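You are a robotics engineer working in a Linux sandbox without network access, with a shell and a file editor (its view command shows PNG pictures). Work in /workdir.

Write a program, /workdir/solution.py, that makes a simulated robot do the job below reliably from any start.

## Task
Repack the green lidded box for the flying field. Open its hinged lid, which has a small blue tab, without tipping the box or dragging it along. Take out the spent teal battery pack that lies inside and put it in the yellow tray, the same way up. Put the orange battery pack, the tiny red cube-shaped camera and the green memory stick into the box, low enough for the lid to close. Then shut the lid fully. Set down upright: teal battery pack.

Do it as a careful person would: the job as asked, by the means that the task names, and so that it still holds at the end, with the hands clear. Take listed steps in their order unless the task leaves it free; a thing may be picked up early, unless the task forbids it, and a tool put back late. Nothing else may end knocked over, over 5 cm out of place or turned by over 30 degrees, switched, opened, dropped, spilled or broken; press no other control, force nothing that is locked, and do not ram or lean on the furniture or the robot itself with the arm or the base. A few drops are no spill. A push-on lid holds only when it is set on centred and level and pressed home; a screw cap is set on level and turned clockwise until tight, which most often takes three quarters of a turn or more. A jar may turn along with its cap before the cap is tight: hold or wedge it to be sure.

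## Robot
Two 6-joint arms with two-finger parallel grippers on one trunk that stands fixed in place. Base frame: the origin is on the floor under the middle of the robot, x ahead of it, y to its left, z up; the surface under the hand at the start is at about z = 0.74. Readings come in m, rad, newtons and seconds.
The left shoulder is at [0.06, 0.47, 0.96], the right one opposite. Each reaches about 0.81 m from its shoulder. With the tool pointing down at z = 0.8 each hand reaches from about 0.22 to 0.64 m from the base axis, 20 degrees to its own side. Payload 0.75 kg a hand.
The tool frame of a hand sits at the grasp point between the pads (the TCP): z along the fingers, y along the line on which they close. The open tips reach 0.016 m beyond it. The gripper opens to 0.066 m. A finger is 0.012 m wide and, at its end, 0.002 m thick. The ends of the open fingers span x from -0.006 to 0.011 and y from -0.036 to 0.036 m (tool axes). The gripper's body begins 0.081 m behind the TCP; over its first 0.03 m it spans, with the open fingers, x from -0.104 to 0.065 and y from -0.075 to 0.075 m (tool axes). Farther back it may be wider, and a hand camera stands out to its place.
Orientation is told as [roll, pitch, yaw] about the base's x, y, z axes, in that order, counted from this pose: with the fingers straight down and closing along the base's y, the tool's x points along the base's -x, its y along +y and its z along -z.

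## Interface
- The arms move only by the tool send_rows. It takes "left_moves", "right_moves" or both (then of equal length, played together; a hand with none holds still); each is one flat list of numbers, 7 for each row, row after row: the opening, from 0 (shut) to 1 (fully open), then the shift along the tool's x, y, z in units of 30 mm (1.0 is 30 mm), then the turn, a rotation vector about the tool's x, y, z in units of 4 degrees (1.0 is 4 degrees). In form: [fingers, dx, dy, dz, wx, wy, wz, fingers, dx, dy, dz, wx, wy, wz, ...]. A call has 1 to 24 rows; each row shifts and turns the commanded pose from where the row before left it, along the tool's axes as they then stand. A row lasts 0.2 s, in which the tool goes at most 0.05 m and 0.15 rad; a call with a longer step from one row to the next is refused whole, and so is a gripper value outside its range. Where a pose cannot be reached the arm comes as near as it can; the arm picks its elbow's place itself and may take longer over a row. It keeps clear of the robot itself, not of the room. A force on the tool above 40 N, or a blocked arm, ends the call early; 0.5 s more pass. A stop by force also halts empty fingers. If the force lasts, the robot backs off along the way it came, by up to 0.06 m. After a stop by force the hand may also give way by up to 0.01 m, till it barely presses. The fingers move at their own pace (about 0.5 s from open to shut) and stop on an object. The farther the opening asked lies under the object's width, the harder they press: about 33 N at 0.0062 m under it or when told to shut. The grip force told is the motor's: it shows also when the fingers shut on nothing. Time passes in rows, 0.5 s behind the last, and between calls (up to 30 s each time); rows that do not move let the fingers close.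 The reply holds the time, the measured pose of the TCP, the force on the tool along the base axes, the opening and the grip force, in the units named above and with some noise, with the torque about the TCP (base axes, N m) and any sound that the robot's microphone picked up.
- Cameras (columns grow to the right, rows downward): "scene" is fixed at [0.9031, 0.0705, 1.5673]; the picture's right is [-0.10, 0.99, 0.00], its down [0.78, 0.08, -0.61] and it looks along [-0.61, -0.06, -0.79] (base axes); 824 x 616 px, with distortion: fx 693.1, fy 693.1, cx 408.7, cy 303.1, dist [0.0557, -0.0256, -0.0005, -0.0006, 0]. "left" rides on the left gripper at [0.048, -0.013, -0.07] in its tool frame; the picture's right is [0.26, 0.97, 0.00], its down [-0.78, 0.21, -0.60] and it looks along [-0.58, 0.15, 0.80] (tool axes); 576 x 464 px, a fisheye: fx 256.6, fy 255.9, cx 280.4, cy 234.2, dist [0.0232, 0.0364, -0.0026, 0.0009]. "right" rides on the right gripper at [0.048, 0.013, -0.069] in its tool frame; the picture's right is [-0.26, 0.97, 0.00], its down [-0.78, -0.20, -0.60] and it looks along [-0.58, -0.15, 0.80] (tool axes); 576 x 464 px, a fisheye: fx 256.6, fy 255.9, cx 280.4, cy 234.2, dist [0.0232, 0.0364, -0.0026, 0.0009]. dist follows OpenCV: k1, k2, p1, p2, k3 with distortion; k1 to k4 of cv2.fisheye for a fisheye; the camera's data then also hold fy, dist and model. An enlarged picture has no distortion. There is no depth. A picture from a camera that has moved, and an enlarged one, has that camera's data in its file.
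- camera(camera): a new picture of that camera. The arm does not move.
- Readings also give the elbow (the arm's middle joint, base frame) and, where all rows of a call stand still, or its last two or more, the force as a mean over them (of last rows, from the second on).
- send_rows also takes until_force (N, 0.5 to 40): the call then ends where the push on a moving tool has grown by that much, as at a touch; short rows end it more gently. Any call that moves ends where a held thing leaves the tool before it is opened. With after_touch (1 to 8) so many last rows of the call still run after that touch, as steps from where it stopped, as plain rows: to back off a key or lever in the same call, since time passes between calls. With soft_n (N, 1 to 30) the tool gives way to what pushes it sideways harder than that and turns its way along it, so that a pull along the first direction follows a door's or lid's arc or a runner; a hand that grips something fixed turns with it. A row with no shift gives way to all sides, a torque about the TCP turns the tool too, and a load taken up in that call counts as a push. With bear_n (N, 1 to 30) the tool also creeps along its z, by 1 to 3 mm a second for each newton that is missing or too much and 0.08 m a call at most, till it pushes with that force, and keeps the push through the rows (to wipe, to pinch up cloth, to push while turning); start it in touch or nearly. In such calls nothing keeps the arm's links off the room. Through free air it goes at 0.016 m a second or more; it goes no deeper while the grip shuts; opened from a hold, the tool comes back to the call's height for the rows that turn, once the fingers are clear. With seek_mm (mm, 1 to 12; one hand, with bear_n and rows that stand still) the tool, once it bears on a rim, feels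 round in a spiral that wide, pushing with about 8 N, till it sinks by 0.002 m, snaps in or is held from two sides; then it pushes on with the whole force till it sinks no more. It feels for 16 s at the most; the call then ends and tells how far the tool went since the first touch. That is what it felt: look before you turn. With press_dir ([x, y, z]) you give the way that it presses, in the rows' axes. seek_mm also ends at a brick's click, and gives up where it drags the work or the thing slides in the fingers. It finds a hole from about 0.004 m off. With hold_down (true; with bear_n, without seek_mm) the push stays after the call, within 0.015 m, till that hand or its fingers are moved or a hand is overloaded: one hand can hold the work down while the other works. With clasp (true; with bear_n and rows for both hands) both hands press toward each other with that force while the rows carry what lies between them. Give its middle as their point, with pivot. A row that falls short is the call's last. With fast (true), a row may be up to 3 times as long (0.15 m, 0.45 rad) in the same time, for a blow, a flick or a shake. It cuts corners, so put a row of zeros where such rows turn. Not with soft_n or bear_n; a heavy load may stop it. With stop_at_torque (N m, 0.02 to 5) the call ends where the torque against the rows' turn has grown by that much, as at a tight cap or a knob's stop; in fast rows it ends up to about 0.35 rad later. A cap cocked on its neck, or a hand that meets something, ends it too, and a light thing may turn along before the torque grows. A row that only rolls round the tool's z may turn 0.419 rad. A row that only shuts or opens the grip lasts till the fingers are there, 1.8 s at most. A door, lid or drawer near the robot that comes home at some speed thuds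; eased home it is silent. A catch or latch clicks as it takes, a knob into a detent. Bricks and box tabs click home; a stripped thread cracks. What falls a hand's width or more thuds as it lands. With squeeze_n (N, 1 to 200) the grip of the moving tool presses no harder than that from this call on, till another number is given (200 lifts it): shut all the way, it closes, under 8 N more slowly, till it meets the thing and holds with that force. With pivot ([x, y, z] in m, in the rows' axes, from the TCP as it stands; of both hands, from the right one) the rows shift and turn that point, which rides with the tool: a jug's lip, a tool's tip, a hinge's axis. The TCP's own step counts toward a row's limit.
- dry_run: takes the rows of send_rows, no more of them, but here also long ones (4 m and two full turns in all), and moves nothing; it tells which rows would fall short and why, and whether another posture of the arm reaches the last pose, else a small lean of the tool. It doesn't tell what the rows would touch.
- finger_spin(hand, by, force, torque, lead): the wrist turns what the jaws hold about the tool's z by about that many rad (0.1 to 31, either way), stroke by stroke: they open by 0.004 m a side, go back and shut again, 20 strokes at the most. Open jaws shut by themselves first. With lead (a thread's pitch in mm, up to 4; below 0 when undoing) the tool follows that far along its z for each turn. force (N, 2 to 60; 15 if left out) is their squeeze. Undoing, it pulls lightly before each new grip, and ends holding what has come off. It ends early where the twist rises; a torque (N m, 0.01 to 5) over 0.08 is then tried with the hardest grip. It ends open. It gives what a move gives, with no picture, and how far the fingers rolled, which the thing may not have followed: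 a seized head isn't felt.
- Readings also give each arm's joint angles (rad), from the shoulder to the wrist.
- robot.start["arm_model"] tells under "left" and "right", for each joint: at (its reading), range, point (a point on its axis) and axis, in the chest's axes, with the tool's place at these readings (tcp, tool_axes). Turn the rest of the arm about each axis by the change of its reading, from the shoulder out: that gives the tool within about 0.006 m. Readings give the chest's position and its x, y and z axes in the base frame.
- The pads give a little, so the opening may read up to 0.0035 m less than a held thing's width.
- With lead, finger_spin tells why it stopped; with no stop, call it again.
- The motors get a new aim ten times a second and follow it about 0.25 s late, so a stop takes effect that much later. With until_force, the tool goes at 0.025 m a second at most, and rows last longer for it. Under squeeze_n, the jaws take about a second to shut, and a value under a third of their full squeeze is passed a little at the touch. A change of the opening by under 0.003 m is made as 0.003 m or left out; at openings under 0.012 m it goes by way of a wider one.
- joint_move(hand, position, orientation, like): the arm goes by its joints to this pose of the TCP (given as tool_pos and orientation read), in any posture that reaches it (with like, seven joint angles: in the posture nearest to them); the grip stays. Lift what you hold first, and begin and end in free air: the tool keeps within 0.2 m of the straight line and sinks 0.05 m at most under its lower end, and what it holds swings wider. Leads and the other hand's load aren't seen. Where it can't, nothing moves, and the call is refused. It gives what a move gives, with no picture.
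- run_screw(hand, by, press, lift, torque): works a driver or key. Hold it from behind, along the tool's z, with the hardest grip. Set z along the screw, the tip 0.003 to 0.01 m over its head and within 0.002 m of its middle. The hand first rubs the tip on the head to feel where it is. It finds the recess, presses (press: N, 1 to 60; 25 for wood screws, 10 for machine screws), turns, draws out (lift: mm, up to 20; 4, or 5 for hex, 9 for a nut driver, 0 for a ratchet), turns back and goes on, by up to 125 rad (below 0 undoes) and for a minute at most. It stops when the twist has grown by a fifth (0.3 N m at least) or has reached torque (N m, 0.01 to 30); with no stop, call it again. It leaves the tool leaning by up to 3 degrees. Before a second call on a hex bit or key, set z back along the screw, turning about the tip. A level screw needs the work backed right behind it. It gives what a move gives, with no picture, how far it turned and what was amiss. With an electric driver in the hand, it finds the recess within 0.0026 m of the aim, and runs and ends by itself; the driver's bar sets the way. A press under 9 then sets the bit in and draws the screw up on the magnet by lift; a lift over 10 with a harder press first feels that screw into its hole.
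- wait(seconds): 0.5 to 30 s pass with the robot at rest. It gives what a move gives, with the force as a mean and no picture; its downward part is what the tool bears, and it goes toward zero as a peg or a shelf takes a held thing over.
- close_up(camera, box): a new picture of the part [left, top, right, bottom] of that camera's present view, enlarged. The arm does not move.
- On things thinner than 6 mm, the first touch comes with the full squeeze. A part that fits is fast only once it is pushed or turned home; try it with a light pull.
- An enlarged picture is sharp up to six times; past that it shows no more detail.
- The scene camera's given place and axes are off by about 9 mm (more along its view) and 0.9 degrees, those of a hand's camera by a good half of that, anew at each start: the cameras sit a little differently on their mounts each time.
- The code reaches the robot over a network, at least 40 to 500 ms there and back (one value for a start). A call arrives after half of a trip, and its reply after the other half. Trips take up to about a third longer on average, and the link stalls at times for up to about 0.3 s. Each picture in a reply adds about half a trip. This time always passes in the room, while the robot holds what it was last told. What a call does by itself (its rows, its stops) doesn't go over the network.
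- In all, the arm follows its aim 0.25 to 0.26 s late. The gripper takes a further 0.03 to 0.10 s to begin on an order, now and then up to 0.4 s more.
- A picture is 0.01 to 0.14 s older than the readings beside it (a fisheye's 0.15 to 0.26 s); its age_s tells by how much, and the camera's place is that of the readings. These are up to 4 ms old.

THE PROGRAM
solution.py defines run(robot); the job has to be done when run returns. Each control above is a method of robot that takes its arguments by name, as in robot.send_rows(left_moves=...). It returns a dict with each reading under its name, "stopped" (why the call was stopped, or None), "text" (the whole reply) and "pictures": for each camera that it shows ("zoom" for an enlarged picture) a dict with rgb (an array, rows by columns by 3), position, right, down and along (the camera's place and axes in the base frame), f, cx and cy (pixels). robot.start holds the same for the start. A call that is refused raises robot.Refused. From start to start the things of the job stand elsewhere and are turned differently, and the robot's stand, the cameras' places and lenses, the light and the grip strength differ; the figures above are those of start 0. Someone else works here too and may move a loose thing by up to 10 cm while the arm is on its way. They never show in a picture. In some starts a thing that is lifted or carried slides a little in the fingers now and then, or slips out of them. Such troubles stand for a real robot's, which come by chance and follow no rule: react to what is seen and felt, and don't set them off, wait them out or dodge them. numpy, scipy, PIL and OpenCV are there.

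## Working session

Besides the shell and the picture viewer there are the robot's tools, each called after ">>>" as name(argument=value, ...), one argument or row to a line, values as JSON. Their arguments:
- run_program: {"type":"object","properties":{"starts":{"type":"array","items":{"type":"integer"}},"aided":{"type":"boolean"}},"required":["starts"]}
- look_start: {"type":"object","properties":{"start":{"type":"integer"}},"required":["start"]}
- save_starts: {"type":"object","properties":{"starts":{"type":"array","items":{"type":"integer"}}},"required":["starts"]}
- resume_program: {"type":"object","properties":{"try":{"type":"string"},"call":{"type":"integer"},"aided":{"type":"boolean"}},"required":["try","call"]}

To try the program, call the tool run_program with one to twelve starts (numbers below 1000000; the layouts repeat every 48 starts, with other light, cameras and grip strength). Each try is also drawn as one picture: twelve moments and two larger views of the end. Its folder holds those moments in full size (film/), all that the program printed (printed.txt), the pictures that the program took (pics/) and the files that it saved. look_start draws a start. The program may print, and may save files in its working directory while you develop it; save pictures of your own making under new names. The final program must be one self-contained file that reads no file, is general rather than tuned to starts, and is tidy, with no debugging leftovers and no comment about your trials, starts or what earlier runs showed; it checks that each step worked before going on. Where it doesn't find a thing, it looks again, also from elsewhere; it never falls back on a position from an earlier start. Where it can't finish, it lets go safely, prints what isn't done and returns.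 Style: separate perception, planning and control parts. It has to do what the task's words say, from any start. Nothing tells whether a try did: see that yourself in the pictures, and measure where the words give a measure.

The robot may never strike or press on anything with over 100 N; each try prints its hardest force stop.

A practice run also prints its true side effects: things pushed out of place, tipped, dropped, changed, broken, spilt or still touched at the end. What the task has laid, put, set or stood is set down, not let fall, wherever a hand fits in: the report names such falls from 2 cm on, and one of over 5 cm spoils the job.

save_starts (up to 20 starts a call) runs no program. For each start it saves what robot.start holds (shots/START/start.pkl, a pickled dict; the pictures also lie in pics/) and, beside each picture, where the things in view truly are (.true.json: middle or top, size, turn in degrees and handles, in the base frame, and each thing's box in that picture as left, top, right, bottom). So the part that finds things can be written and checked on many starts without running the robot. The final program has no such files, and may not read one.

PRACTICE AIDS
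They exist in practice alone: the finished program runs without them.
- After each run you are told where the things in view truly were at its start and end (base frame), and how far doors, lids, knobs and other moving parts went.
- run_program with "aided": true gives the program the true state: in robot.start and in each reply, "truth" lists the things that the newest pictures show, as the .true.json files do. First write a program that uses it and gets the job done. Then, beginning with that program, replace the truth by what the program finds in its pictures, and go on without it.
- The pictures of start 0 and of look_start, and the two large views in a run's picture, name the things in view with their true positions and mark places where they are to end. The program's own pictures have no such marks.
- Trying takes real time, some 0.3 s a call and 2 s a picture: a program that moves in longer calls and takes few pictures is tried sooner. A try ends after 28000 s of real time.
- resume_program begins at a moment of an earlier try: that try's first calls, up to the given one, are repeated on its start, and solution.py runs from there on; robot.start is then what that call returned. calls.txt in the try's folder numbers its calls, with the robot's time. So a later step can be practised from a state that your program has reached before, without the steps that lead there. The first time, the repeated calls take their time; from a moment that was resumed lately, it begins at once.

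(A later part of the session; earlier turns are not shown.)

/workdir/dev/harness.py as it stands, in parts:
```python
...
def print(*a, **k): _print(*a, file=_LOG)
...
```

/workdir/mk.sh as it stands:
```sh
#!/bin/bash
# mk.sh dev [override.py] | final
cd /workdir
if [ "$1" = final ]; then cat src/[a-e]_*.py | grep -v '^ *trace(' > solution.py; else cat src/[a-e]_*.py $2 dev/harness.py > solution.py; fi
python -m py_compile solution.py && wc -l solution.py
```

```bash
cd /workdir && cat src/d_control.py
```

```text
# ----------------------------------------------------------------------------
# Control
# ----------------------------------------------------------------------------

ROW_SHIFT, ROW_TURN, MOST_ROWS = 0.03, rad(4), 24


class Arm:
    """One arm: where it is (q), where it is meant to be (goal), and what it is told in order to get there (aim)."""

    SAG = np.array([0, 3.18, 1.5, 19, 9, 0]) * 1e-3
    PLAY = np.array([2.5, 11, 7, 3, 3.4, 3.2]) * 1e-3
    PLAY_BY_WEIGHT = np.array([0, 1.2, 0, 0, 0, 0]) * 1e-3
    STIFFNESS = np.array([172.0, 320.0, 370.0, 62.0, 130.0, 30.0])

    def __init__(self, model, start):
        self.model, self.kin, self.side = model, model.kin, model.side
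        self.read(start)
        self.opening = self.width
        self.forget_command()

    def read(self, reply):
        self.q, self.width = self.model.joints(reply), reply[self.side + "_width"]

    def forget_command(self):
        """After a stop the robot takes the pose that it has reached as its command."""
        self.aim, self.goal = self.q.copy(), self.q.copy()
        self.way, self.trim, self.load = np.zeros((3, 6))

    def point(self, local=np.zeros(3), q=None):
        position, tool = self.model.pose(self.q if q is None else q)
        return position + tool @ local

    def twist(self):
        """The torque with which the wrist strains to roll."""
        return self.STIFFNESS[5] * (self.aim - self.q)[5]

    def lag(self, local=np.zeros(3)):
        """How far a point of the tool is from where it is meant to be."""
        return self.point(local) - self.point(local, self.goal)

    def shifted(self, shift, step=0.02):
        """A straight path from the goal on; it stands still if the arm cannot go that way."""
        path = self.model.line(self.goal, self.point(q=self.goal) + shift, step=step)
        return self.goal[None] if path is None else path

    def push(self, force, local=np.zeros(3)):
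        """From the next move on, stay where the arm now is and let a point of the tool push with this force."""
        lever = self.model.pose(self.q)[1] @ local
        self.load = self.kin.jacobian(self.q).T @ np.r_[force, np.cross(lever, force)]
        self.goal, self.way, self.trim = self.q.copy(), np.zeros(6), np.zeros(6)

    def aim_for(self, q):
        """The command that brings the joints to q against sag and friction, there to push as wanted."""
        self.way = np.where(abs(q - self.goal) > 3e-4, np.sign(q - self.goal), self.way)
        self.goal, weight = q, self.kin.weight(q)
        friction = self.way * (self.PLAY + self.PLAY_BY_WEIGHT * abs(weight))
        return q - self.SAG * weight + friction + self.load / self.STIFFNESS + self.trim

    def step_to(self, aim):
        """The shift and turn, in the tool's axes, from the present command to another."""
        (p0, p1), (r0, r1) = self.kin.pose(np.array([self.aim, aim]))
        return r0.T @ (p1 - p0), turn_vector(r0.T @ r1)

    def rows_needed(self, aim):
        shift, swing = self.step_to(aim)
        return int(max(np.linalg.norm(shift) / 0.045, np.linalg.norm(swing) / 0.135)) + 1

    def row(self, aim):
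        shift, swing = self.step_to(aim)
        self.aim = aim
        return [float(v) for v in (np.clip(self.opening / OPEN_WIDTH, 0, 1), *shift / ROW_SHIFT, *swing / ROW_TURN)]


class Rig:
    """Both arms and the link to the robot."""

    def __init__(self, robot, models):
        self.robot, self.text = robot, ""
        self.arms = {model: Arm(model, robot.start) for model in models}

    def take(self, reply):
        self.text = reply["text"]
        for arm in self.arms.values():
            arm.read(reply)
            if reply["stopped"]:
                arm.forget_command()
        return not reply["stopped"]

    def picture(self, camera):
        return self.robot.camera(camera=camera)["pictures"][camera]

    def move(self, paths, slow=1):
        """Play {arm: joint path} together, with at least `slow` rows to a pose; False if the robot stopped early."""
        rows = {arm: [] for arm in paths}
        for index in range(max(len(path) for path in paths.values())):
            aims = {arm: arm.aim_for(path[min(index, len(path) - 1)]) for arm, path in paths.items()}
            count = max(slow, *(arm.rows_needed(aim) for arm, aim in aims.items()))
            for arm, aim in aims.items():
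                rows[arm] += [arm.row(between) for between in np.linspace(arm.aim, aim, count + 1)[1:]]
        for first in range(0, len(rows[arm]), MOST_ROWS):
            moves = {arm.side + "_moves": sum(own[first:first + MOST_ROWS], []) for arm, own in rows.items()}
            if not self.take(self.robot.send_rows(**moves)):
                return False
            if "out of reach" in self.text:
                return all([self.recover(arm) for arm in paths])
        return all([np.linalg.norm(arm.lag()) < 0.03 or self.recover(arm) for arm in paths])

    def recover(self, arm):
        """An arm did not follow its rows: go on from where it is. True if it very nearly got to its goal."""
        near = np.linalg.norm(arm.lag(TIP)) < 0.008
        trace("recover", arm.side, arm.lag(TIP) * 1e3)
        self.align(arm)
        return near

    def hold(self, arm, rows=1):
        return self.move({arm: [arm.goal]}, rows)

    def set_opening(self, arm, opening):
        arm.opening = opening
        return self.hold(arm, 3)

    def align(self, arm):
        """Have the robot's command, which the rows only change, set to a known pose: the present one."""
        q = arm.q
        position, tool = arm.kin.pose(q)
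        orientation = Rotation.from_matrix(tool @ DOWN).as_euler("xyz")
        arm.forget_command()
        reached = self.take(self.robot.joint_move(hand=arm.side, position=position.tolist(),
                                                  orientation=orientation.tolist(), like=arm.kin.to_reading(q)))
        arm.forget_command()
        arm.aim = q if reached else arm.q

    def settle(self, arm, tolerance=0.0012):
        """In free air, take out what the arm still lacks of its goal."""
        for _ in range(3):
            if np.linalg.norm(arm.lag(TIP)) < tolerance:
                break
            lack = arm.goal - arm.q
            arm.trim = np.clip(arm.trim + 0.8 * lack * (np.sign(lack) == arm.way), -0.03, 0.03)
            goal, arm.goal = arm.goal, arm.goal - lack * (abs(lack) > 0.002)
            if not self.move({arm: [goal]}):
                return False
        return True
```

```bash
cd /workdir && ls runs/049_start138/film; cat dev/harness.py; cat dev/lg.sh
```

```text
00_0s.png
01_20s.png
02_53s.png
03_71s.png
04_88s.png
05_118s.png
06_139s.png
07_176s.png
08_213s.png
09_252s.png
10_317s.png
11_346s.png

# ---- development harness ----
import pickle as _pk, time as _tm, traceback as _tb
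np.set_printoptions(suppress=True, linewidth=250, precision=1)
_LOG = open('log.txt', 'w', buffering=1)
_TXT = open('texts.txt', 'w', buffering=1)
_print = print
def print(*a, **k): _print(*a, file=_LOG)
_S = dict(truth={}, events=[], calls=0, last=None, worker=None)
_NM = {'box':'battery safe','tray':'yellow reject tray','orange pack':'orange','teal pack':'teal','camera':'mini camera','stick':'memory stick'}
def _note(reply):
    for t in reply.get('truth') or []:
        n = t['name']
        if n == 'battery pack': n = 'teal' if max(t['size'][2], sorted(t['size'])[1]) > 0.041 else 'orange'
        _S['truth'][n] = t
def _state():
    T = _S['truth']
    if 'battery safe' not in T: return ''
    b = T['battery safe']; _S.setdefault('b0', np.array(b['centre']))
    return 'box %s y%.0f t%.0f lid %.1f' % ((np.array(b['centre']) - _S['b0']) * 1e3, b['yaw'], b['tilt'], T.get('battery safe lid', {}).get('now', -1))
def trace(*a):
    r = _S['last']
    print('[%d]' % _S['calls'], *a, '|', *(['F', np.array(r['right_wrist_force']).round(), np.array(r['left_wrist_force']).round()] if r and a[0] in ('catch','press') else []), _state())
class _Spy:
    def __init__(s, robot): s.r, s.start, s.Refused = robot, robot.start, robot.Refused; _note(s.start)
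    def __getattr__(s, k):
        def f(**kw):
            _S['calls'] += 1
            r = getattr(s.r, k)(**kw); _note(r)
            if 'left_tool_pos' in r:
                _S['last'] = r; _print('[%d]' % _S['calls'], k, r['text'], file=_TXT)
                x = [l for l in r['text'].split('\n') if l and not l.startswith(('left', 'right', 'chest', 't:', 'stops so far'))]
                if x or r['stopped']: print('[%d]' % _S['calls'], '!!', (r['stopped'] or '')[:110], x if not r['stopped'] else [l for l in x if r['stopped'] not in l], np.array(r['right_wrist_force']).round(), np.array(r['left_wrist_force']).round(), _state())
            return r
        return f
def _c(x): return x.side if isinstance(x, ArmModel) else dict(held=x.name, side=x.model.side, corners=x.corners, origin=x.origin, axes=x.axes) if isinstance(x, Grasp) else x
def _wrap(name):
    old = getattr(World, name)
    def f(self, *a, **k):
        out = old(self, *a, **k)
        _S['events'].append((name, [_c(x) for x in a], {n: _c(x) for n, x in k.items()}, dict(_S['truth']), _S['calls']))
        if name == 'observe':
            T = _S['truth']; s = ''
            for n in out.found:
                if n == 'seam': s += ' seam'; continue
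                p = self[n].pose; t = T.get(_NM[n])
                if t is None: s += ' %s(%.0f,%.0f,%.0f)' % (n[:3], p[0]*1e3, p[1]*1e3, np.degrees(p[2])); continue
                c = np.array(t['centre'][:2]); y = rad(t['yaw'])
                if n == 'camera': y -= np.pi / 2; c = c - 0.0055 * np.array([np.cos(y), np.sin(y)])
                s += ' %s(%.0f,%.0f,%.0f)' % (n[:3], *(p[:2] - c) * 1e3, np.degrees(wrap(p[2] - y, 2*np.pi if n in ('box','camera') else np.pi)))
                if n == 'box': s += 'lid%.1f/%.1f' % (np.degrees(p[3]), T.get('battery safe lid', {}).get('now', -1))
            print('[%d]' % _S['calls'], 'see', a[1].side if len(a) > 1 and a[1] else 'scene', s)
        return out
    setattr(World, name, f)
for _n in ('observe', 'below_seam', 'disturb', 'expect', 'forget'): _wrap(_n)
_run = run
def run(robot):
    t0 = _tm.time()
    try: _run(_Spy(robot))
    except Exception: _tb.print_exc(file=_LOG); _print(_tb.format_exc()[-300:])
    print('calls', _S['calls'], 'real %.0f' % (_tm.time() - t0), 'sim', _S['last'] and _S['last']['t'], _state())
    st = {k: v for k, v in robot.start.items() if k != 'pictures'}
    _pk.dump((st, _S['events']), open('events.pkl', 'wb'))
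#!/bin/bash
# lg.sh RUN_startS from to
grep -v "catch\|below\|clamp\|Setback:" /workdir/runs/$1/log.txt | sed 's/| box.*//' | awk -F'[][]' -v a=$2 -v b=$3 '$2>=a && $2<=b' | cut -c1-${4:-130}
```

```bash
cd /workdir && cat src/c_planning.py
```

```text
# ----------------------------------------------------------------------------
# Planning
# ----------------------------------------------------------------------------

OPEN_WIDTH, FLOOR_SINK = 0.066, 0.016
TIP = np.array([0.004, 0.0, 0.016])
LID_HALF_OPEN, LID_OPEN = rad(58), rad(105)


def filled(low, high, radius):
    """Balls (x, y, z, radius) that fill a block."""
    lines = [np.linspace(a + 0.75 * radius, b - 0.75 * radius, max(2, round((b - a) / (1.5 * radius))))
             for a, b in zip(low, high)]
    return np.column_stack(grid(*lines, [radius]))


HAND_BODY = np.vstack([filled([-0.024, -0.076, -0.112], [0.024, 0.076, -0.078], 0.013),
                       filled([0.024, -0.028, -0.09], [0.066, 0.028, -0.063], 0.013),
                       filled([-0.122, -0.03, -0.15], [-0.03, 0.03, -0.098], 0.018),
                       [[-0.005, 0.0, z, 0.045] for z in (-0.135, -0.17, -0.2)]])


def hand_balls(width):
    """The hand at this opening as balls in the tool frame."""
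    back, across, side = grid([0.0, 0.005, 0.011, 0.018, 0.027, 0.037, 0.048, 0.062, 0.076], [0, 0.5, 1], [-1, 1])
    radius = np.minimum(0.001 + 0.16 * back, 0.011)
    low, high = -0.001 - 0.42 * back + radius, 0.009 + 0.28 * back - radius
    x = np.maximum(low, -0.018) * (1 - across) + np.minimum(high, 0.018) * across
    fingers = np.column_stack([x, side * (width / 2 + np.minimum(0.24 * back, 0.013)), TIP[2] - back, radius])
    return np.vstack([fingers, HAND_BODY])


def arm_balls(model, path, local):
    """Centres of the balls of the hand (`local`) and the arm for each joint vector of a path, and their radii."""
    elbow, wrist, tcp, tool = model.links(np.reshape(path, (-1, 6)))
    hand = tcp[:, None] + local[:, :3] @ np.swapaxes(tool, 1, 2)
    fore, upper = np.linspace(elbow, wrist, 6, axis=1), np.linspace(elbow, model.kin.shoulder, 6, axis=1)[:, 1:3]
    return np.concatenate([hand, fore, upper], 1), np.r_[local[:, 3], [0.045] * 8]


class Block:
    """An obstacle between two corners in a frame of its own; with `wall`, an open container."""

    def __init__(self, origin, axes, low, high, wall=None):
        self.middle, self.axes, self.wall = origin + axes @ np.add(low, high) / 2, axes, wall
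        self.half = np.subtract(high, low) / 2
        self.extent = abs(axes) @ self.half

    def distance(self, points):
        beyond = abs((points - self.middle) @ self.axes) - self.half
        side = np.maximum(beyond[:, 0], beyond[:, 1])
        np.maximum(beyond, 0, out=beyond)
        if self.wall:
            beyond[:, 0] += np.maximum(-side - self.wall, 0)
        return np.sqrt(np.einsum("ij,ij->i", beyond, beyond))


class Obstacles:
    """What an arm must keep clear of: the table, the robot's stand, the things, clutter and the other arm."""

    NEAR = 0.04
    WHOLE_HAND = np.array([[0, 0, -0.02, 0.05], [0, 0, -0.09, 0.085], [-0.07, 0, -0.125, 0.07]])

    def __init__(self, things, clutter, postures):
        self.things, self.clutter, self.postures = things, clutter, postures
        self.blocks = [Block(np.zeros(3), np.eye(3), [-0.2, -0.6, 0.7], [0.182, 0.6, 0.835]),
                       Block(np.zeros(3), np.eye(3), [-0.12, -0.04, 0.8], [-0.02, 0.04, 1.8])]
        for name, thing in things.items():
            x, y, z = thing.shape.size * [0.5, 0.5, 1]
            if name == "box":
                self.blocks += [Block(thing.hinge, thing.lid_axes, [-x, -0.161, 0], [x, 0.003, 0.004]),
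                                Block(thing.hinge, thing.lid_axes, [-0.015, -0.172, -0.001], [0.015, -0.16, 0.005])]
                z = BOX_HEIGHT
            hollow = name == "tray" or name == "box" and thing.pose[3] > 0.5
            self.blocks.append(Block(thing.origin, thing.axes, [-x, -y, 0], [x, y, z], 0.004 if hollow else None))
        self.arms = {model: arm_balls(model, q, self.WHOLE_HAND) for model, q in postures.items()}

    def changed(self, **things):
        """The same with these things elsewhere, or (None) left out."""
        things = {name: thing for name, thing in {**self.things, **things}.items() if thing is not None}
        return Obstacles(things, self.clutter, self.postures)

    def with_lid(self, angle):
        box = self.things["box"]
        return self.changed(box=Placed(box.shape, [*box.pose[:3], angle]))

    def clearance(self, model, path, balls, sink=0.0):
        """For each joint vector the least gap to an obstacle (up to NEAR), and the least height over clutter.
        The table counts as lower by `sink`."""
        centres, radii = arm_balls(model, path, balls)
        above = centres[..., 2] - radii - TABLE_Z
        gap = np.minimum((above + sink).min(1), self.NEAR)
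        low, high = centres.min(0) - radii[:, None] - self.NEAR, centres.max(0) + radii[:, None] + self.NEAR
        for block in self.blocks:
            near = np.all((low < block.middle + block.extent) & (high > block.middle - block.extent), 1)
            if near.any():
                distance = block.distance(centres[:, near].reshape(-1, 3)).reshape(len(centres), -1)
                gap = np.minimum(gap, (distance - radii[near]).min(1))
        for other, ((spots,), sizes) in self.arms.items():
            for spot, size in zip(spots, sizes + 0.02) if other is not model else ():
                near = np.all((low < spot + size) & (high > spot - size), 1)
                if near.any():
                    gap = np.minimum(gap, (np.linalg.norm(centres[:, near] - spot, axis=2) - radii[near]).min(1) - size)
        heights = self.clutter.height_at(centres)
        return gap, np.where(heights > 0, above - heights, 1.0).min(1)

    def hide(self, target, eyes):
        """For each eye, whether something stands between it and a point."""
        lines = np.linspace(eyes, target, 40, axis=1)[:, :-3].reshape(-1, 3)
        gaps = np.min([block.distance(lines) for block in self.blocks], 0)
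        return gaps.reshape(len(eyes), -1).min(1) < 0.008

    def cost(self, model, path, balls, least=0.001):
        """How awkward each joint vector is near the table: tight, over clutter, stretched or near a joint's limit.
        Infinite if it is out of reach or nearer than `least` to an obstacle."""
        path = np.reshape(path, (-1, 6))
        cost, usable = np.full(len(path), np.inf), np.flatnonzero(np.isfinite(path).all(1))
        if len(usable) > 30:
            usable = usable[self.clearance(model, path[usable], balls[::7], sink=FLOOR_SINK)[0] > least]
        if len(usable):
            q = path[usable]
            gap, over = self.clearance(model, q, balls, sink=FLOOR_SINK)
            span = np.linalg.norm(model.links(q)[1] - model.kin.shoulder, axis=1)
            strains = [(0.013 - gap) / 0.005, np.minimum(0.005 - over, 0.05) / 0.007, (span - 0.525) / 0.022,
                       (0.45 - q[:, 4]) / 0.2, (abs(q[:, 5]) - 2.7) / 0.3, (abs(q[:, 3]) - 1.5) / 0.5]
            cost[usable] = np.where((gap > least) & (span < 0.601), (np.maximum(strains, 0) ** 2).sum(0), np.inf)
        return cost


def joint_line(begin, end, step=0.012):
    """Joint vectors from begin (left out) to end, with the hand moving about `step` from one to the next."""
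    travel = abs(end - begin) @ [0.55, 0.55, 0.4, 0.2, 0.2, 0.1]
    return np.linspace(begin, end, int(travel / step / 1.5) + 2)[1:]


def is_easy(model, q):
    """Whether the arm is neither stretched nor has its wrist over its shoulder, where rows cannot steer it."""
    reach = model.links(q)[1] - model.kin.shoulder
    return (np.hypot(reach[..., 0], reach[..., 1]) > 0.13) & (np.linalg.norm(reach, axis=-1) < 0.601)


def exits(model, q):
    """Ways out of a tight place, each as its corners from q on: a step aside, then one up and back."""
    position, tool = model.pose(q)
    inward = unit((model.kin.shoulder - position) * [1, 1, 0])
    ways = []
    for aside in 0.05 * np.array([0 * Z, -tool[:, 2], X, -X, Y, -Y]):
        for height, back in zip(*grid([0.0, 0.05, 0.12, 0.2], [0.0, 0.12])):
            steps = [step for step in (aside, height * Z + back * inward) if step.any()]
            corners = model.solve(position + np.cumsum([0 * Z, *steps], 0), tool)[1:]
            if np.all(abs(corners - q) < 1.2) and is_easy(model, corners).all():
                ways.append([tuple(corner) for corner in (q, *corners)])
    return ways


def route(obstacles, model, begin, end, balls):
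    """Corners of a free joint path from begin to end, or None. Near its ends it may be as tight as they are."""
    random = np.random.default_rng(0)
    ends = np.array([begin, end])
    positions, (end_gaps, end_overs) = model.pose(ends)[0], obstacles.clearance(model, ends, balls)

    @functools.cache
    def room(a, b):
        """The least gap on a leg, and whether it stays clear of clutter."""
        path = joint_line(np.array(a), np.array(b))
        gap, over = obstacles.clearance(model, path, balls)
        away = 0.25 * np.linalg.norm(model.pose(path)[0][:, None] - positions, axis=2)
        gap = np.where(gap > (end_gaps - 0.003 + away).min(1), 1.0, gap)
        return gap.min(), np.all(over > np.minimum(0.01, (end_overs - 0.01 + away).min(1)))

    def free(corners, margin, heed_clutter):
        rooms = (room(a, b) for a, b in zip(corners, corners[1:]))
        return all(gap > margin and (clear or not heed_clutter) for gap, clear in rooms)

    def length(corners):
        return np.linalg.norm(np.diff(corners, axis=0) * [3, 3, 2, 1, 1, 0.5], axis=1).sum() + 0.1 * len(corners)

    def detour(first, last):
        """One more corner between two, or none, that does not take the hand needlessly high."""
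        q = first + random.uniform(0, 1, (4, 6)) * np.subtract(last, first)
        q += random.normal(0, 0.25, q.shape) * [1, 1, 1, 0, 1, 0]
        q = np.clip(q, np.maximum(model.kin.low, [-9, -9, -9, -9, 0.2, -9]) + 0.1, model.kin.high - 0.1)
        low = model.pose(q)[0][:, 2] < max(*positions[:, 2], TABLE_Z + 0.35)
        return [tuple(corner) for corner in q[low & is_easy(model, q)][:1]]

    if free([tuple(begin), tuple(end)], 0.025, True):
        return [end]
    ways = [exits(model, q) for q in ends]
    for demands in ((0.025, True), (0.012, True), (0.012, False), (0.005, False)):
        firsts, lasts = ([way for way in own if free(way, *demands)] for own in ways)
        pairs = [(first, last[::-1]) for first in firsts for last in lasts]
        options = [first + last for first, last in pairs]
        options += [first + detour(first[-1], last[0]) + last for first, last in pairs[::len(pairs) // 200 + 1]]
        options.sort(key=length)
        for corners in (options[i] for i in np.unique(np.geomspace(1, len(options), 120).astype(int) - 1)):
            if free(corners, *demands):
                return np.array(corners[1:])
    return None


def rest_joints(model):
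    """A posture off to the arm's own side, out of the way of the other arm and the scene camera."""
    return np.array([-0.25 * np.sign(model.kin.shoulder[1]), -0.2, 1.75, 0.0, 1.5, 0.0])


def viewpoints(obstacles, model, target, distance, near):
    """Postures from which the hand's camera sees a point from about this distance, those like `near` first."""
    heading, tilt, spin = grid(rad(np.arange(0, 360, 30)), rad([0, 15, 30, 45]), rad(np.arange(0, 360, 45)))
    tools = rot_z(heading) @ rot_y(tilt) @ rot_z(spin) @ DOWN
    sight = tools @ unit([-0.15, 0.0, 1.0])
    q = model.solve(target - distance * sight - tools @ [0.048, 0.0, -0.07], tools)
    cost = obstacles.cost(model, q, hand_balls(OPEN_WIDTH), least=0.03) + (tilt / rad(35)) ** 2
    cost += np.nan_to_num(((q - near) ** 2).sum(1)) + 6 * obstacles.hide(target, target - distance * sight)
    return [q[i] for i in np.argsort(cost) if np.isfinite(cost[i])]


def way_out(obstacles, model, q, height, loads):
    """The best straight path up and away from q, and its cost, for a hand that is each of `loads` (balls) on it."""
    position, tool = model.pose(q)
    back, inward, best = -tool[:, 2], unit(model.kin.shoulder - position), (None, np.inf)
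    for direction, price in ((unit(Z + back), 0.0), (Z, 0.1), (back, 0.2), (unit(Z / 2 + back + 0.4 * inward), 0.5)):
        path = model.line(q, position + direction * height / direction[2], step=0.012) if price < best[1] else None
        if path is not None:
            cost = price + max(obstacles.cost(model, [q, *path], balls).max() for balls in loads)
            best = min(best, (np.vstack([q, path]), cost), key=lambda option: option[1])
    return best


class Grip:
    """How a thing may be taken. Styles: height of the fingertips, play of the open jaws, price. The hand may
    lean across the thing or be skewed (degrees), and lie off its middle; it may be set down with a tilt."""

    def __init__(self, styles, leans, skews, offsets, tilts):
        self.styles, self.offsets = np.array(styles), offsets
        self.leans, self.skews, self.tilts = (sorted({*turns, *np.negative(turns)}) for turns in (leans, skews, tilts))


GRIPS = {
    "teal pack": Grip([(0.018, 0.022, 0), (0.026, 0.014, 1.5)], [0, 8], [0, 12, 24, 36], [0, -0.015, 0.015], [0]),
    "orange pack": Grip([(0.013, 0.022, 0), (0.016, 0.012, 1), (0.025, 0.01, 3)],
                        [0, 6, 12], [0, 12, 24], [0, -0.015, 0.015], [0, 10]),
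    "camera": Grip([(0.003, 0.018, 0), (0.006, 0.01, 1.2)], [0, 8, 16, 24], [0, 12], [0], [0, 12, 24]),
    "stick": Grip([(0.0012, 0.016, 0), (0.0012, 0.009, 1.2)],
                  [0, 6, 12], [0, 12, 24, 36], [0, -0.008, 0.008], [0, 10, 20]),
}


class Grasp:
    """A thing's place in the hand, and the path up from where the hand takes it."""

    def __init__(self, name, model, choice, opening, origin, axes):
        self.name, self.model, self.choice, self.opening = name, model, choice, opening
        self.origin, self.axes, self.width = origin, axes, SHAPES[name].size[1]
        x, y, z = SHAPES[name].size * [0.5, 0.5, 1]
        points = np.column_stack(grid(np.linspace(-x, x, 7), [-y, 0, y], [0, z / 2, z]))
        self.balls = np.vstack([hand_balls(self.width), np.c_[origin + points @ axes.T, np.zeros(len(points))]])
        self.corners = origin + block([-x, -y, 0], [x, y, z]) @ axes.T
        self.kind, self.path, self.cost = (name, model, *choice[:2]), None, np.inf

    def thing(self, q, floor):
        """The thing as it stands when the hand lets go of it at q."""
        position, tool = self.model.pose(q)
        heading = tool @ self.axes[:, 0]
        pose = [*(position + tool @ self.origin)[:2], np.arctan2(heading[1], heading[0]), 0.0]
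        return Placed(SHAPES[self.name], pose, floor)


def lift_height(floor):
    """Out of the box a thing has to rise over the rim; from the table a little less will do."""
    return max(TABLE_Z + BOX_HEIGHT + 0.024 - floor, 0.06) if floor > TABLE_Z + TRAY_FLOOR else 0.06


def cheapest(obstacles, model, q, prices, balls, least, count=500):
    """Indices of the usable joint vectors among those of lowest price, with their whole cost, best first."""
< truncated lines 277-394 >
...ices[:30 * count]:
        if all(np.linalg.norm(spots.points[index[i]] - point) > 0.02 for point in used) or count == 1:
            path, rest = way_out(others, model, q[i], lift_height(spots.floor), loads)
            if path is not None:
                found.append((path, price[i] + rest))
                used.append(spots.points[index[i]])
        if len(found) == count + 2:
            break
    return sorted(found, key=lambda placing: placing[1])[:count]


def release_width(grasp):
    return grasp.width + 0.011


class Transfer:
    """A grasp, and the spots to which it is to take a thing; `staged` if these are only on the way."""

    def __init__(self, grasp, spots, cost, staged=False):
        self.grasp, self.spots, self.cost, self.staged = grasp, spots, cost, staged


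def all_grasps(obstacles, name, models):
    return sorted((grasp for model in models for grasp in grasps(obstacles, name, model)), key=lambda grasp: grasp.cost)


def grasp_cost(obstacles, name, models):
    return min([grasp.cost for grasp in all_grasps(obstacles, name, models)], default=np.inf)


def has_routes(obstacles, grasp, end):
    """Whether the arm finds a way to a grasp, and from there with the thing to the joint vector `end`."""
    model, above, others = grasp.model, grasp.path[-1], obstacles.changed(**{grasp.name: None})
    return (route(obstacles, model, rest_joints(model), above, hand_balls(grasp.opening)) is not None and
            route(others, model, above, end, grasp.balls) is not None)


def direct_transfer(obstacles, options, homes):
    """Of these grasps (best first), the one that serves best to take a thing to one of the sets of spots."""
    best = Transfer(None, None, np.inf)
    for spots in homes:
        for grasp in options:
            if grasp.cost + spots.prices.min() + 1.5 > best.cost:
                break
            for path, cost in placings(obstacles, grasp, spots):
                if grasp.cost + cost < best.cost and has_routes(obstacles, grasp, path[-1]):
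                    best = Transfer(grasp, spots, grasp.cost + cost)
    return best


def staged_transfer(obstacles, later, options, models, homes, stages=1):
    """The best move of a thing to a spot on the table from which, among the `later` obstacles, it can go on:
    straight home, or by as many stages as are left."""
    best = Transfer(None, None, np.inf)
    for taker in sorted(models, key=lambda model: np.linalg.norm(homes[0].points.mean(0) - model.kin.shoulder)):
        if not options or best.grasp:
            break
        name = options[0].name
        first = direct_transfer(obstacles, options, [spots_on_table(later, name, options[0].model, taker)])
        for path, cost in placings(obstacles, first.grasp, first.spots, 4) if first.grasp else []:
            thing = first.grasp.thing(path[0], TABLE_Z)
            then = later.changed(**{name: thing})
            onward = (direct_transfer(then, grasps(then, name, taker), homes) if stages == 1 else
                      staged_transfer(then, then, grasps(then, name, taker), models, homes, stages - 1))
            if first.grasp.cost + cost + onward.cost < best.cost:
                spot = Spots(thing.origin[None], thing.pose[2:3], np.zeros(1), upright=True)
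                best = Transfer(first.grasp, spot, first.grasp.cost + cost + onward.cost, staged=True)
            if best.cost < first.cost + 6 * stages:
                break
    return best


def best_transfer(obstacles, options, models, homes):
    """The next move that brings a thing home: at one go or, where that is awkward, by one stage or two."""
    best = direct_transfer(obstacles, options, homes)
    for stages, bearable in ((1, 8), (2, 25)):
        if options and best.cost > options[0].cost + bearable:
            staged = staged_transfer(obstacles, obstacles, options, models, homes, stages)
            best = staged if staged.cost + 4 < best.cost else best
    return best


def early_transfer(obstacles, name, models, homes):
    """The move before the box is opened, if it is worth it, of a thing that the open lid would shield.
    It allows for the little that the box gives way as its catch is undone."""
    box = obstacles.things["box"]
    later = obstacles.changed(box=Placed(box.shape, [*box.point(0.006 * Y)[:2], box.pose[2], LID_OPEN]))
    shielded = best_transfer(later, all_grasps(later, name, models), models, homes).cost
    options = all_grasps(obstacles, name, models) if shielded > 12 else []
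    early = staged_transfer(obstacles, later, options, models, homes)
    return early if early.cost < shielded - 3 else None


class Stroke:
    """A path on which shut fingertips lead the lid or push a thing. Its first and last poses are clear of it."""

    def __init__(self, model, path, cost):
        self.model, self.path, self.cost = model, path, cost


def free_run(obstacles, name, direction):
    """How far a thing can slide in this direction without meeting anything or nearing the table's edge."""
    thing, runs = obstacles.things[name], np.arange(0.0, 0.125, 0.005)
    x, y, _ = thing.shape.parts[0].high
    points = thing.point(np.column_stack(grid([-x, 0, x], [-y, 0, y], [0.004]))) + runs[:, None, None] * direction
    gaps = np.min([block.distance(points.reshape(-1, 3)) for block in obstacles.changed(**{name: None}).blocks], 0)
    gaps = gaps.reshape(len(runs), -1)
    inside = np.all(gaps >= np.minimum(0.7 * gaps[0], 0.004), 1)
    middles = thing.origin + runs[:, None] * direction
    to_edge, heights = obstacles.clutter.edge_distance(middles), obstacles.clutter.height_at(middles)
    safe = (to_edge > min(to_edge[0] - 0.003, 0.04)) & (heights < 0.015)
    return runs[max(np.cumprod(inside & safe).sum() - 1, 0)]


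def nudge(obstacles, name, model, direction, run):
    """The best stroke of this arm that slides a thing so far in this direction."""
    thing, others, balls = obstacles.things[name], obstacles.changed(**{name: None}), hand_balls(0.0)
    lean, pitch, spin, offset = grid(np.arange(-48, 49, 8), [0, 12, 24, 36], [0, 90, 180, 270], [0, -0.2, 0.2])
    heading = rot_z(np.arctan2(direction[1], direction[0]))
    tools = heading @ rot_x(rad(lean)) @ rot_y(rad(-pitch)) @ rot_z(rad(spin)) @ DOWN
    price = (lean / 40) ** 2 + ((pitch - 24) / 24) ** 2 + (spin % 180 == 0) + 10 * abs(offset)
    behind = abs(direction @ thing.axes) @ thing.shape.size / 2 + 0.01
    height = GRIPS[name].styles[:, 0].mean() + 0.001 + 0.005 * abs(tools[:, 2, 0])
    begins = thing.origin + np.c_[0 * height - behind, offset * thing.shape.size[1], height] @ heading.T - tools @ TIP
    shift = (run + 0.01) * direction
    q = model.solve(begins, tools)
    cost = price + others.cost(model, q, balls) + others.cost(model, model.solve(begins + shift, tools), balls)
    for i in np.argsort(cost)[:min(np.isfinite(cost).sum(), 12)]:
        push = model.line(q[i], begins[i] + shift, step=0.008)
        if push is not None and np.isfinite(others.cost(model, push, balls)).all():
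            down, _ = way_out(obstacles, model, q[i], lift_height(thing.floor), [balls])
            up, _ = way_out(others, model, push[-2], lift_height(thing.floor), [balls])
            if down is not None and up is not None:
                return Stroke(model, np.vstack([down[::-1], push, up]), cost[i])
    return Stroke(model, None, np.inf)


def freeing_stroke(obstacles, name, models):
    """A short push that brings a thing which no grasp fits to a place where one does, or part of the way there."""
    thing, best = obstacles.things[name], Stroke(None, None, np.inf)
    for angle in rad(np.arange(0, 360, 15)):
        direction, stroke = thing.axes @ rot_z(angle) @ X, Stroke(None, None, np.inf)
        for run in np.arange(0.02, free_run(obstacles, name, direction) + 0.001, 0.02):
            whole = [nudge(obstacles, name, model, direction, run) for model in models if run < 0.07]
            stroke = min([*whole, Stroke(stroke.model, stroke.path, stroke.cost + 4)], key=lambda option: option.cost)
            cost = stroke.cost + run / 0.015 + 4 * np.sin(2 * angle) ** 2
            if cost >= best.cost:
                break
            moved = Placed(thing.shape, thing.pose + np.r_[run * direction, 0], thing.floor)
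            cost += grasp_cost(obstacles.changed(**{name: moved}), name, models)
            best = min(best, Stroke(stroke.model, stroke.path, cost), key=lambda option: option.cost)
    return best


class Brace:
    """A hand set against a long wall of the box: the tool's point that touches, and its pose in the box's frame."""

    def __init__(self, model, opening, tip, point, tool, price):
        self.model, self.opening, self.price = model, opening, price
        self.tip, self.point, self.tool = np.array(tip), np.array(point), tool
        self.inward, self.end = -np.sign(point[1]) * Y, np.sign(point[0])

    def joints(self, box, gap=0.0, rise=0.0):
        """The joints with the hand off the wall, or higher."""
        tool = box.axes @ self.tool
        return self.model.solve(box.point(self.point - gap * self.inward + rise * Z) - tool @ self.tip, tool)

    def approach(self, box):
        return np.array([self.joints(box, gap, rise) for gap, rise in ((0.06, 0.06), (0.018, 0.0), (0.003, 0.0))])


PRY_OPENING, PRY_ROLL = 0.046, rad(19)


def catch_braces(obstacles, models):
    """The hands' places for undoing the catch, and their cost. The front hand has one fingertip just under the
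    seam of the lid and the other lower, under the tab; the rear hand pushes against it."""
    box, others = obstacles.things["box"], obstacles.changed(box=None)
    front, rear = sorted(models, key=lambda model: box.local(model.kin.shoulder)[1])
    end = np.sign(box.local(front.kin.shoulder)[0])
    fronts, rears = [], []
    for tilt in (40, 44, 48, 52, 56):
        tool = rot_z(end * rad(3)) @ rot_x(rad(tilt)) @ rot_z(rad(-90)) @ DOWN @ rot_z(-end * PRY_ROLL)
        fronts.append(Brace(front, PRY_OPENING, [0.009, end * (PRY_OPENING / 2 + 0.001), 0.016],
                            [end * (PRY_OPENING + 0.006), -BOX_HALF[1], 0.064], tool, ((tilt - 48) / 8) ** 2))
    for tilt, flip, yaw in zip(*grid([30, 36, 42, 50, 58, 66], [0, 180], [0, 15, 30, 45])):
        tool = rot_z(-end * rad(yaw)) @ rot_x(rad(-tilt)) @ rot_z(rad(flip - 90)) @ DOWN
        rears.append(Brace(rear, 0.0, [0.009 if flip else -0.001, 0.0, 0.016], [end * 0.052, BOX_HALF[1], 0.062], tool,
                           ((tilt - 44) / 12) ** 2 + (yaw / 30) ** 2 + flip / 360))

    def cost(brace):
        path = [*brace.approach(box), brace.joints(box, -0.004)]
        return brace.price + others.cost(brace.model, path, hand_balls(brace.opening)).max()

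    front, rear = min(fronts, key=cost), min(rears, key=cost)
    return front, rear, cost(front) + cost(rear)


def lid_stroke(obstacles, models, angles, tracks, facing, spread):
    """The best stroke through these angles of the lid. Each track gives the fingertips' place at each angle, in
    the coordinates of the shut box, and a price. The fingers point within `spread` of `facing` (same axes)."""
    box = obstacles.things["box"]
    lids = [Placed(box.shape, [*box.pose[:3], angle]) for angle in angles]
    scenes = [obstacles.with_lid(max(angle, 0.0)) for angle in angles]
    heading, tilt, spin = rad(grid(np.arange(0, 360, 15), [8, 20, 32, 44, 52, 60, 70, 80, 90], [0, 90, 180, 270]))
    tools = rot_z(heading) @ rot_y(tilt) @ rot_z(spin) @ DOWN
    balls = hand_balls(0.0)
    balls = balls[balls[:, 2] < -0.015]

    def clear_of(lid, point, axes):
        away = unit(-axes[..., 2] - 0.3 * np.sign(facing[2]) * lid.lid_axes[:, 2])
        return lid.lid_point(point) + 0.035 * away - axes @ TIP

    def ends(model, point, index):
        askew = np.arccos(np.clip(tools[:, :, 2] @ lids[index].lid_axes @ unit(facing), -1, 1))
        q = model.solve(lids[index].lid_point(point) - tools @ TIP, tools)
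        price = np.where(askew < spread, 2 * (askew / spread) ** 2, np.inf)
        chosen, cost = (values[:80] for values in cheapest(scenes[index], model, q, price, balls, 0.004, count=150))
        off = model.solve(clear_of(lids[index], point, tools[chosen]), tools[chosen])
        return tools[chosen], q[chosen], cost + scenes[index].cost(model, off, balls)

    def stroke(model, track, first, last):
        axes = turn(np.linspace(0, 1, len(angles))[:, None] * turn_vector(last @ first.T)) @ first
        positions = np.array([lid.lid_point(point) for lid, point in zip(lids, track)]) - axes @ TIP
        positions = np.vstack([clear_of(lids[0], track[0], first), positions, clear_of(lids[-1], track[-1], last)])
        path = model.through(positions, np.array([first, *axes, last]))
        if path is None:
            return Stroke(model, None, np.inf)
        return Stroke(model, path, max(scene.cost(model, q, balls)[0] for scene, q in zip(scenes, path[1:])))

    options = []
    for model in models:
        for track, price in tracks:
            (firsts, q0, cost0), (lasts, q1, cost1) = ends(model, track[0], 0), ends(model, track[-1], -1)
            swing = np.arccos(np.clip((np.einsum("aij,bij->ab", firsts, lasts) - 1) / 2, -1, 1))
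            cost = price + cost0[:, None] + cost1 + 2 * swing ** 2 + 0.2 * ((q0[:, None] - q1) ** 2).sum(2)
            for a, b in zip(*np.unravel_index(np.argsort(cost, None)[:8], cost.shape)):
                options.append((cost[a, b], model, track, firsts[a], lasts[b]))
    best = Stroke(None, None, np.inf)
    for cost, *option in sorted(options, key=lambda option: option[0])[:40]:
        if cost + 0.5 < best.cost:
            found = stroke(*option)
            found.cost += cost
            best = min(best, found, key=lambda stroke: stroke.cost)
    return best


def lifting_stroke(obstacles, models):
    """From under the tab to half open."""
    box = obstacles.things["box"]
    models = [min(models, key=lambda model: box.local(model.kin.shoulder)[1])]
    angles = np.linspace(box.pose[3] - rad(10), LID_HALF_OPEN, 18)
    radius = np.interp(angles, rad([3, 35]), [0.167, 0.148])
    tracks = [(HINGE + np.c_[0 * radius, -radius, 0 * radius - 0.004], 0.0)]
    return lid_stroke(obstacles, models, angles, tracks, [0, 1, 0.3], rad(68))


def pushing_stroke(obstacles, models, target):
    """From the lid's present angle to the target, on its inner face to open it or on its outer face to shut it."""
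    box = obstacles.things["box"]
    way = np.sign(target - box.pose[3])
    angles = np.linspace(box.pose[3], target, int(abs(target - box.pose[3]) / rad(5)) + 2)
    end = np.sign(box.local(models[0].kin.shoulder)[0])
    tracks = [(np.tile(HINGE + [end * along, -radius, 0.0015 - 0.004 * way], (len(angles), 1)),
               (along / 0.09) ** 2 + (0.148 - radius) / 0.01)
              for along, radius in zip(*grid([0.0, 0.05, 0.1], [0.148, 0.12] if target else [0.148]))]
    return lid_stroke(obstacles, models, angles, tracks, way * Z, rad(68 if target else 55))
```

```bash
cd /workdir && sed -n 275,396p src/c_planning.py
```

```text
def cheapest(obstacles, model, q, prices, balls, least, count=500):
    """Indices of the usable joint vectors among those of lowest price, with their whole cost, best first."""
    reached = np.flatnonzero(np.isfinite(q).all(1) & np.isfinite(prices))
    reached = reached[np.argsort(prices[reached])]
    indices, costs = np.zeros(0, int), np.zeros(0)
    for first in range(0, len(reached), count):
        batch = reached[first:first + count]
        if len(costs) > 40 and np.sort(costs)[40] < prices[batch[0]]:
            break
        cost = prices[batch] + obstacles.cost(model, q[batch], balls, least)
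        indices, costs = np.r_[indices, batch[np.isfinite(cost)]], np.r_[costs, cost[np.isfinite(cost)]]
    return indices[np.argsort(costs)], np.sort(costs)


def grasps(obstacles, name, model, like=None):
    """The best way for this arm to take a thing at each pitch of the hand, best first; with `like`,
    that grasp alone if it still fits."""
    thing, grip = obstacles.things[name], GRIPS[name]
    choices = np.array(grid([0, 180], np.arange(-50, 51, 10), grip.leans, grip.skews, grip.offsets,
                            range(len(grip.styles)))) if like is None else like.choice[:, None]
    flip, pitch, lean, skew, offset, style = choices
    tip_height, play, price = grip.styles[style.astype(int)].T
    price = price + (pitch / 40) ** 2 + (1.7 * lean / max(grip.leans)) ** 2 + (skew / 18) ** 2 + (offset / 0.016) ** 2
    axes = rot_z(thing.pose[2] + rad(skew))
    tools = axes @ rot_x(rad(lean)) @ rot_y(rad(pitch)) @ rot_z(rad(flip)) @ DOWN
    width = thing.shape.size[1] / np.cos(rad(skew)) + 0.012 * np.tan(rad(abs(skew)))
    opening = np.minimum(np.round((width + play) / 0.002) * 0.002, OPEN_WIDTH)
    height = tip_height + 0.005 * abs(tools[:, 2, 0]) + opening / 2 * abs(tools[:, 2, 1])
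    middles = thing.point(offset[:, None] * X)
    positions = middles + height[:, None] * Z - tools @ TIP
    q = model.solve(positions, tools)
    others, cost = obstacles.changed(**{name: None}), price.copy()
    for value in np.unique(opening):
        cost[opening == value] += others.cost(model, q[opening == value], hand_balls(value))
    found, tries = {}, {}
    for i in np.argsort(cost)[:np.isfinite(cost).sum()]:
        kind = flip[i], pitch[i]
        tries[kind] = tries.get(kind, 0) + 1
        if tries[kind] > 4 or kind in found and found[kind].cost < cost[i] + 1:
            continue
        origin = middles[i] - offset[i] * axes[i, :, 0] - positions[i]
        grasp = Grasp(name, model, choices[:, i], opening[i], origin @ tools[i], tools[i].T @ axes[i])
        grasp.path, rest = way_out(others, model, q[i], lift_height(thing.floor), [hand_balls(opening[i]), grasp.balls])
        grasp.cost = price[i] + rest
        if grasp.cost < (found[kind].cost if kind in found else np.inf):
            found[kind] = grasp
    return sorted(found.values(), key=lambda grasp: grasp.cost)


class Spots:
    """Places where a thing may be set down: points on one floor or on top of a `support`, yaws, and prices."""

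    def __init__(self, points, yaws, prices, upright=False, support=None):
        self.points, self.yaws, self.prices, self.upright = points, yaws, prices, upright
        self.floor, self.support = points[0, 2], support


def spots_in_tray(tray):
    x, y, yaw = grid([0, -0.01, 0.01], [0, -0.01, 0.01], rad(np.arange(0, 360, 15)))
    points = tray.point(np.c_[x, y, 0 * x + TRAY_FLOOR])
    return Spots(points, tray.pose[2] + yaw, (x ** 2 + y ** 2) / 0.012 ** 2 + np.sin(yaw) ** 2, upright=True)


def spots_in_box(box, name, waiting, shoulders):
    """While other things are `waiting`, a spot costs by the share that it takes up of the floor within easy reach.
    The near end counts most: there the rear arm can reach round the lid."""
    x, y = grid(np.linspace(-0.09, 0.09, 13), np.linspace(-0.054, 0.054, 7))
    points = box.point(np.c_[x, y, 0 * x + BOX_FLOOR])
    front = min(shoulders, key=lambda shoulder: box.local(shoulder)[1])
    ease = np.clip((0.69 - np.linalg.norm((points - front)[:, :2], axis=1)) / 0.08, 0.01, 1)
    ease *= 1 + 7 * x * np.sign(box.local(front)[0])
    taken = np.exp(-(np.linalg.norm(points[:, None] - points, axis=2) / (SHAPES[name].size[0] / 2 + 0.025)) ** 2)
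    index, yaw = grid(range(len(points)), rad(np.arange(0, 360, 15)))
    price = 12 * min(waiting, 2) * (taken @ ease) / ease.sum()
    return Spots(points[index], box.pose[2] + yaw, price[index] - price.min() + 0.2 * np.sin(2 * yaw) ** 2)


def spots_on_pack(pack):
    """On top of the orange pack, where a flat thing still lies well below the lid."""
    x, yaw = grid([0.0, -0.008, 0.008], rad(np.arange(0, 360, 15)))
    points = pack.point(np.c_[x, 0 * x, 0 * x + pack.shape.size[2]])
    return Spots(points, pack.pose[2] + yaw, 8 + (x / 0.008) ** 2 + 3 * np.sin(yaw) ** 2, True, "orange pack")


def spots_on_table(obstacles, name, giver, taker):
    """Bare places with room round them, in one arm's reach, where a thing lies handy for the same or the other."""
    clutter, size = obstacles.clutter, SHAPES[name].size
    bare = ndimage.binary_closing(clutter.bare & (clutter.heights == 0), iterations=2)
    points = clutter.feet[::3, ::3][ndimage.distance_transform_edt(bare)[::3, ::3] * clutter.CELL > size[1] / 2]
    room = points[:, 0] - 0.17
    for other, thing in obstacles.things.items():
        if other != name:
            beyond = np.maximum(abs(thing.local(points)[:, :2]) - thing.shape.size[:2] / 2, 0)
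            room = np.minimum(room, np.linalg.norm(beyond, axis=1))
    price = (np.maximum(0.065 - room, 0) / 0.015) ** 2 + (points[:, 1] / 0.15) ** 2
    price += 8 * obstacles.hide(taker.kin.shoulder, points + 0.11 * Z)
    for model, easy in ((giver, 0.64), (taker, 0.52)):
        reach = points - model.kin.shoulder
        price += (np.maximum(np.hypot(reach[:, 0], reach[:, 1]) - easy, 0) / 0.04) ** 2
    order = np.argsort(price)
    index, yaw = grid(np.r_[order[:50], order[50:200:3]], rad(np.arange(0, 360, 15)))
    askew = np.sin(yaw - np.arctan2(reach[index, 1], reach[index, 0])) ** 2
    return Spots(points[index], yaw, price[index] + 2 * askew, upright=True)


def placings(obstacles, grasp, spots, count=1):
    """The best ways to set a held thing down, each as the path up from there and its cost."""
    model, others = grasp.model, obstacles.changed(**{grasp.name: None})
    if spots.support:
        support = others.things[spots.support]
        others = others.changed(**{spots.support: Placed(support.shape, support.pose, support.floor - FLOOR_SINK)})
    index, tilt = grid(range(len(spots.yaws)), rad([0] if spots.upright else GRIPS[grasp.name].tilts))
    tools = rot_z(spots.yaws[index]) @ rot_y(tilt) @ grasp.axes.T
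    foot = SHAPES[grasp.name].parts[0].high[0] * abs(np.sin(tilt))
    q = model.solve(spots.points[index] + foot[:, None] * Z - tools @ grasp.origin, tools)
    loads = [grasp.balls, hand_balls(release_width(grasp))]
    price = spots.prices[index] + (foot / 0.004) ** 2 + ((q[:, 5] - grasp.path[0, 5]) / 4) ** 2
    indices, _ = cheapest(others, model, q, price, np.vstack([loads[0][len(loads[1]):], loads[1]]), 0.004)
    found, used = [], []
    for i in indices[:30 * count]:
        if all(np.linalg.norm(spots.points[index[i]] - point) > 0.02 for point in used) or count == 1:
            path, rest = way_out(others, model, q[i], lift_height(spots.floor), loads)
```

```bash
cd /workdir && python - <<'E'
from PIL import Image
a=Image.open('runs/049_start138/film/08_213s.png'); print(a.size)
b=Image.open('runs/049_start138/film/09_252s.png')
c=Image.open('runs/049_start138/pics/126_right.png'); d=Image.open('runs/049_start138/pics/132_right.png')
w,h=a.size
box=(int(w*.15),int(h*.25),int(w*.6),int(h*.8))
W=Image.new('RGB',(1200,1000))
W.paste(a.crop(box).resize((600,530)),(0,0)); W.paste(b.crop(box).resize((600,530)),(600,0))
W.paste(c,(0,535)); W.paste(d,(600,535))
W.save('v/a.png')
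E
./mk.sh dev
```

```text
(640, 400)
2379 solution.py
```

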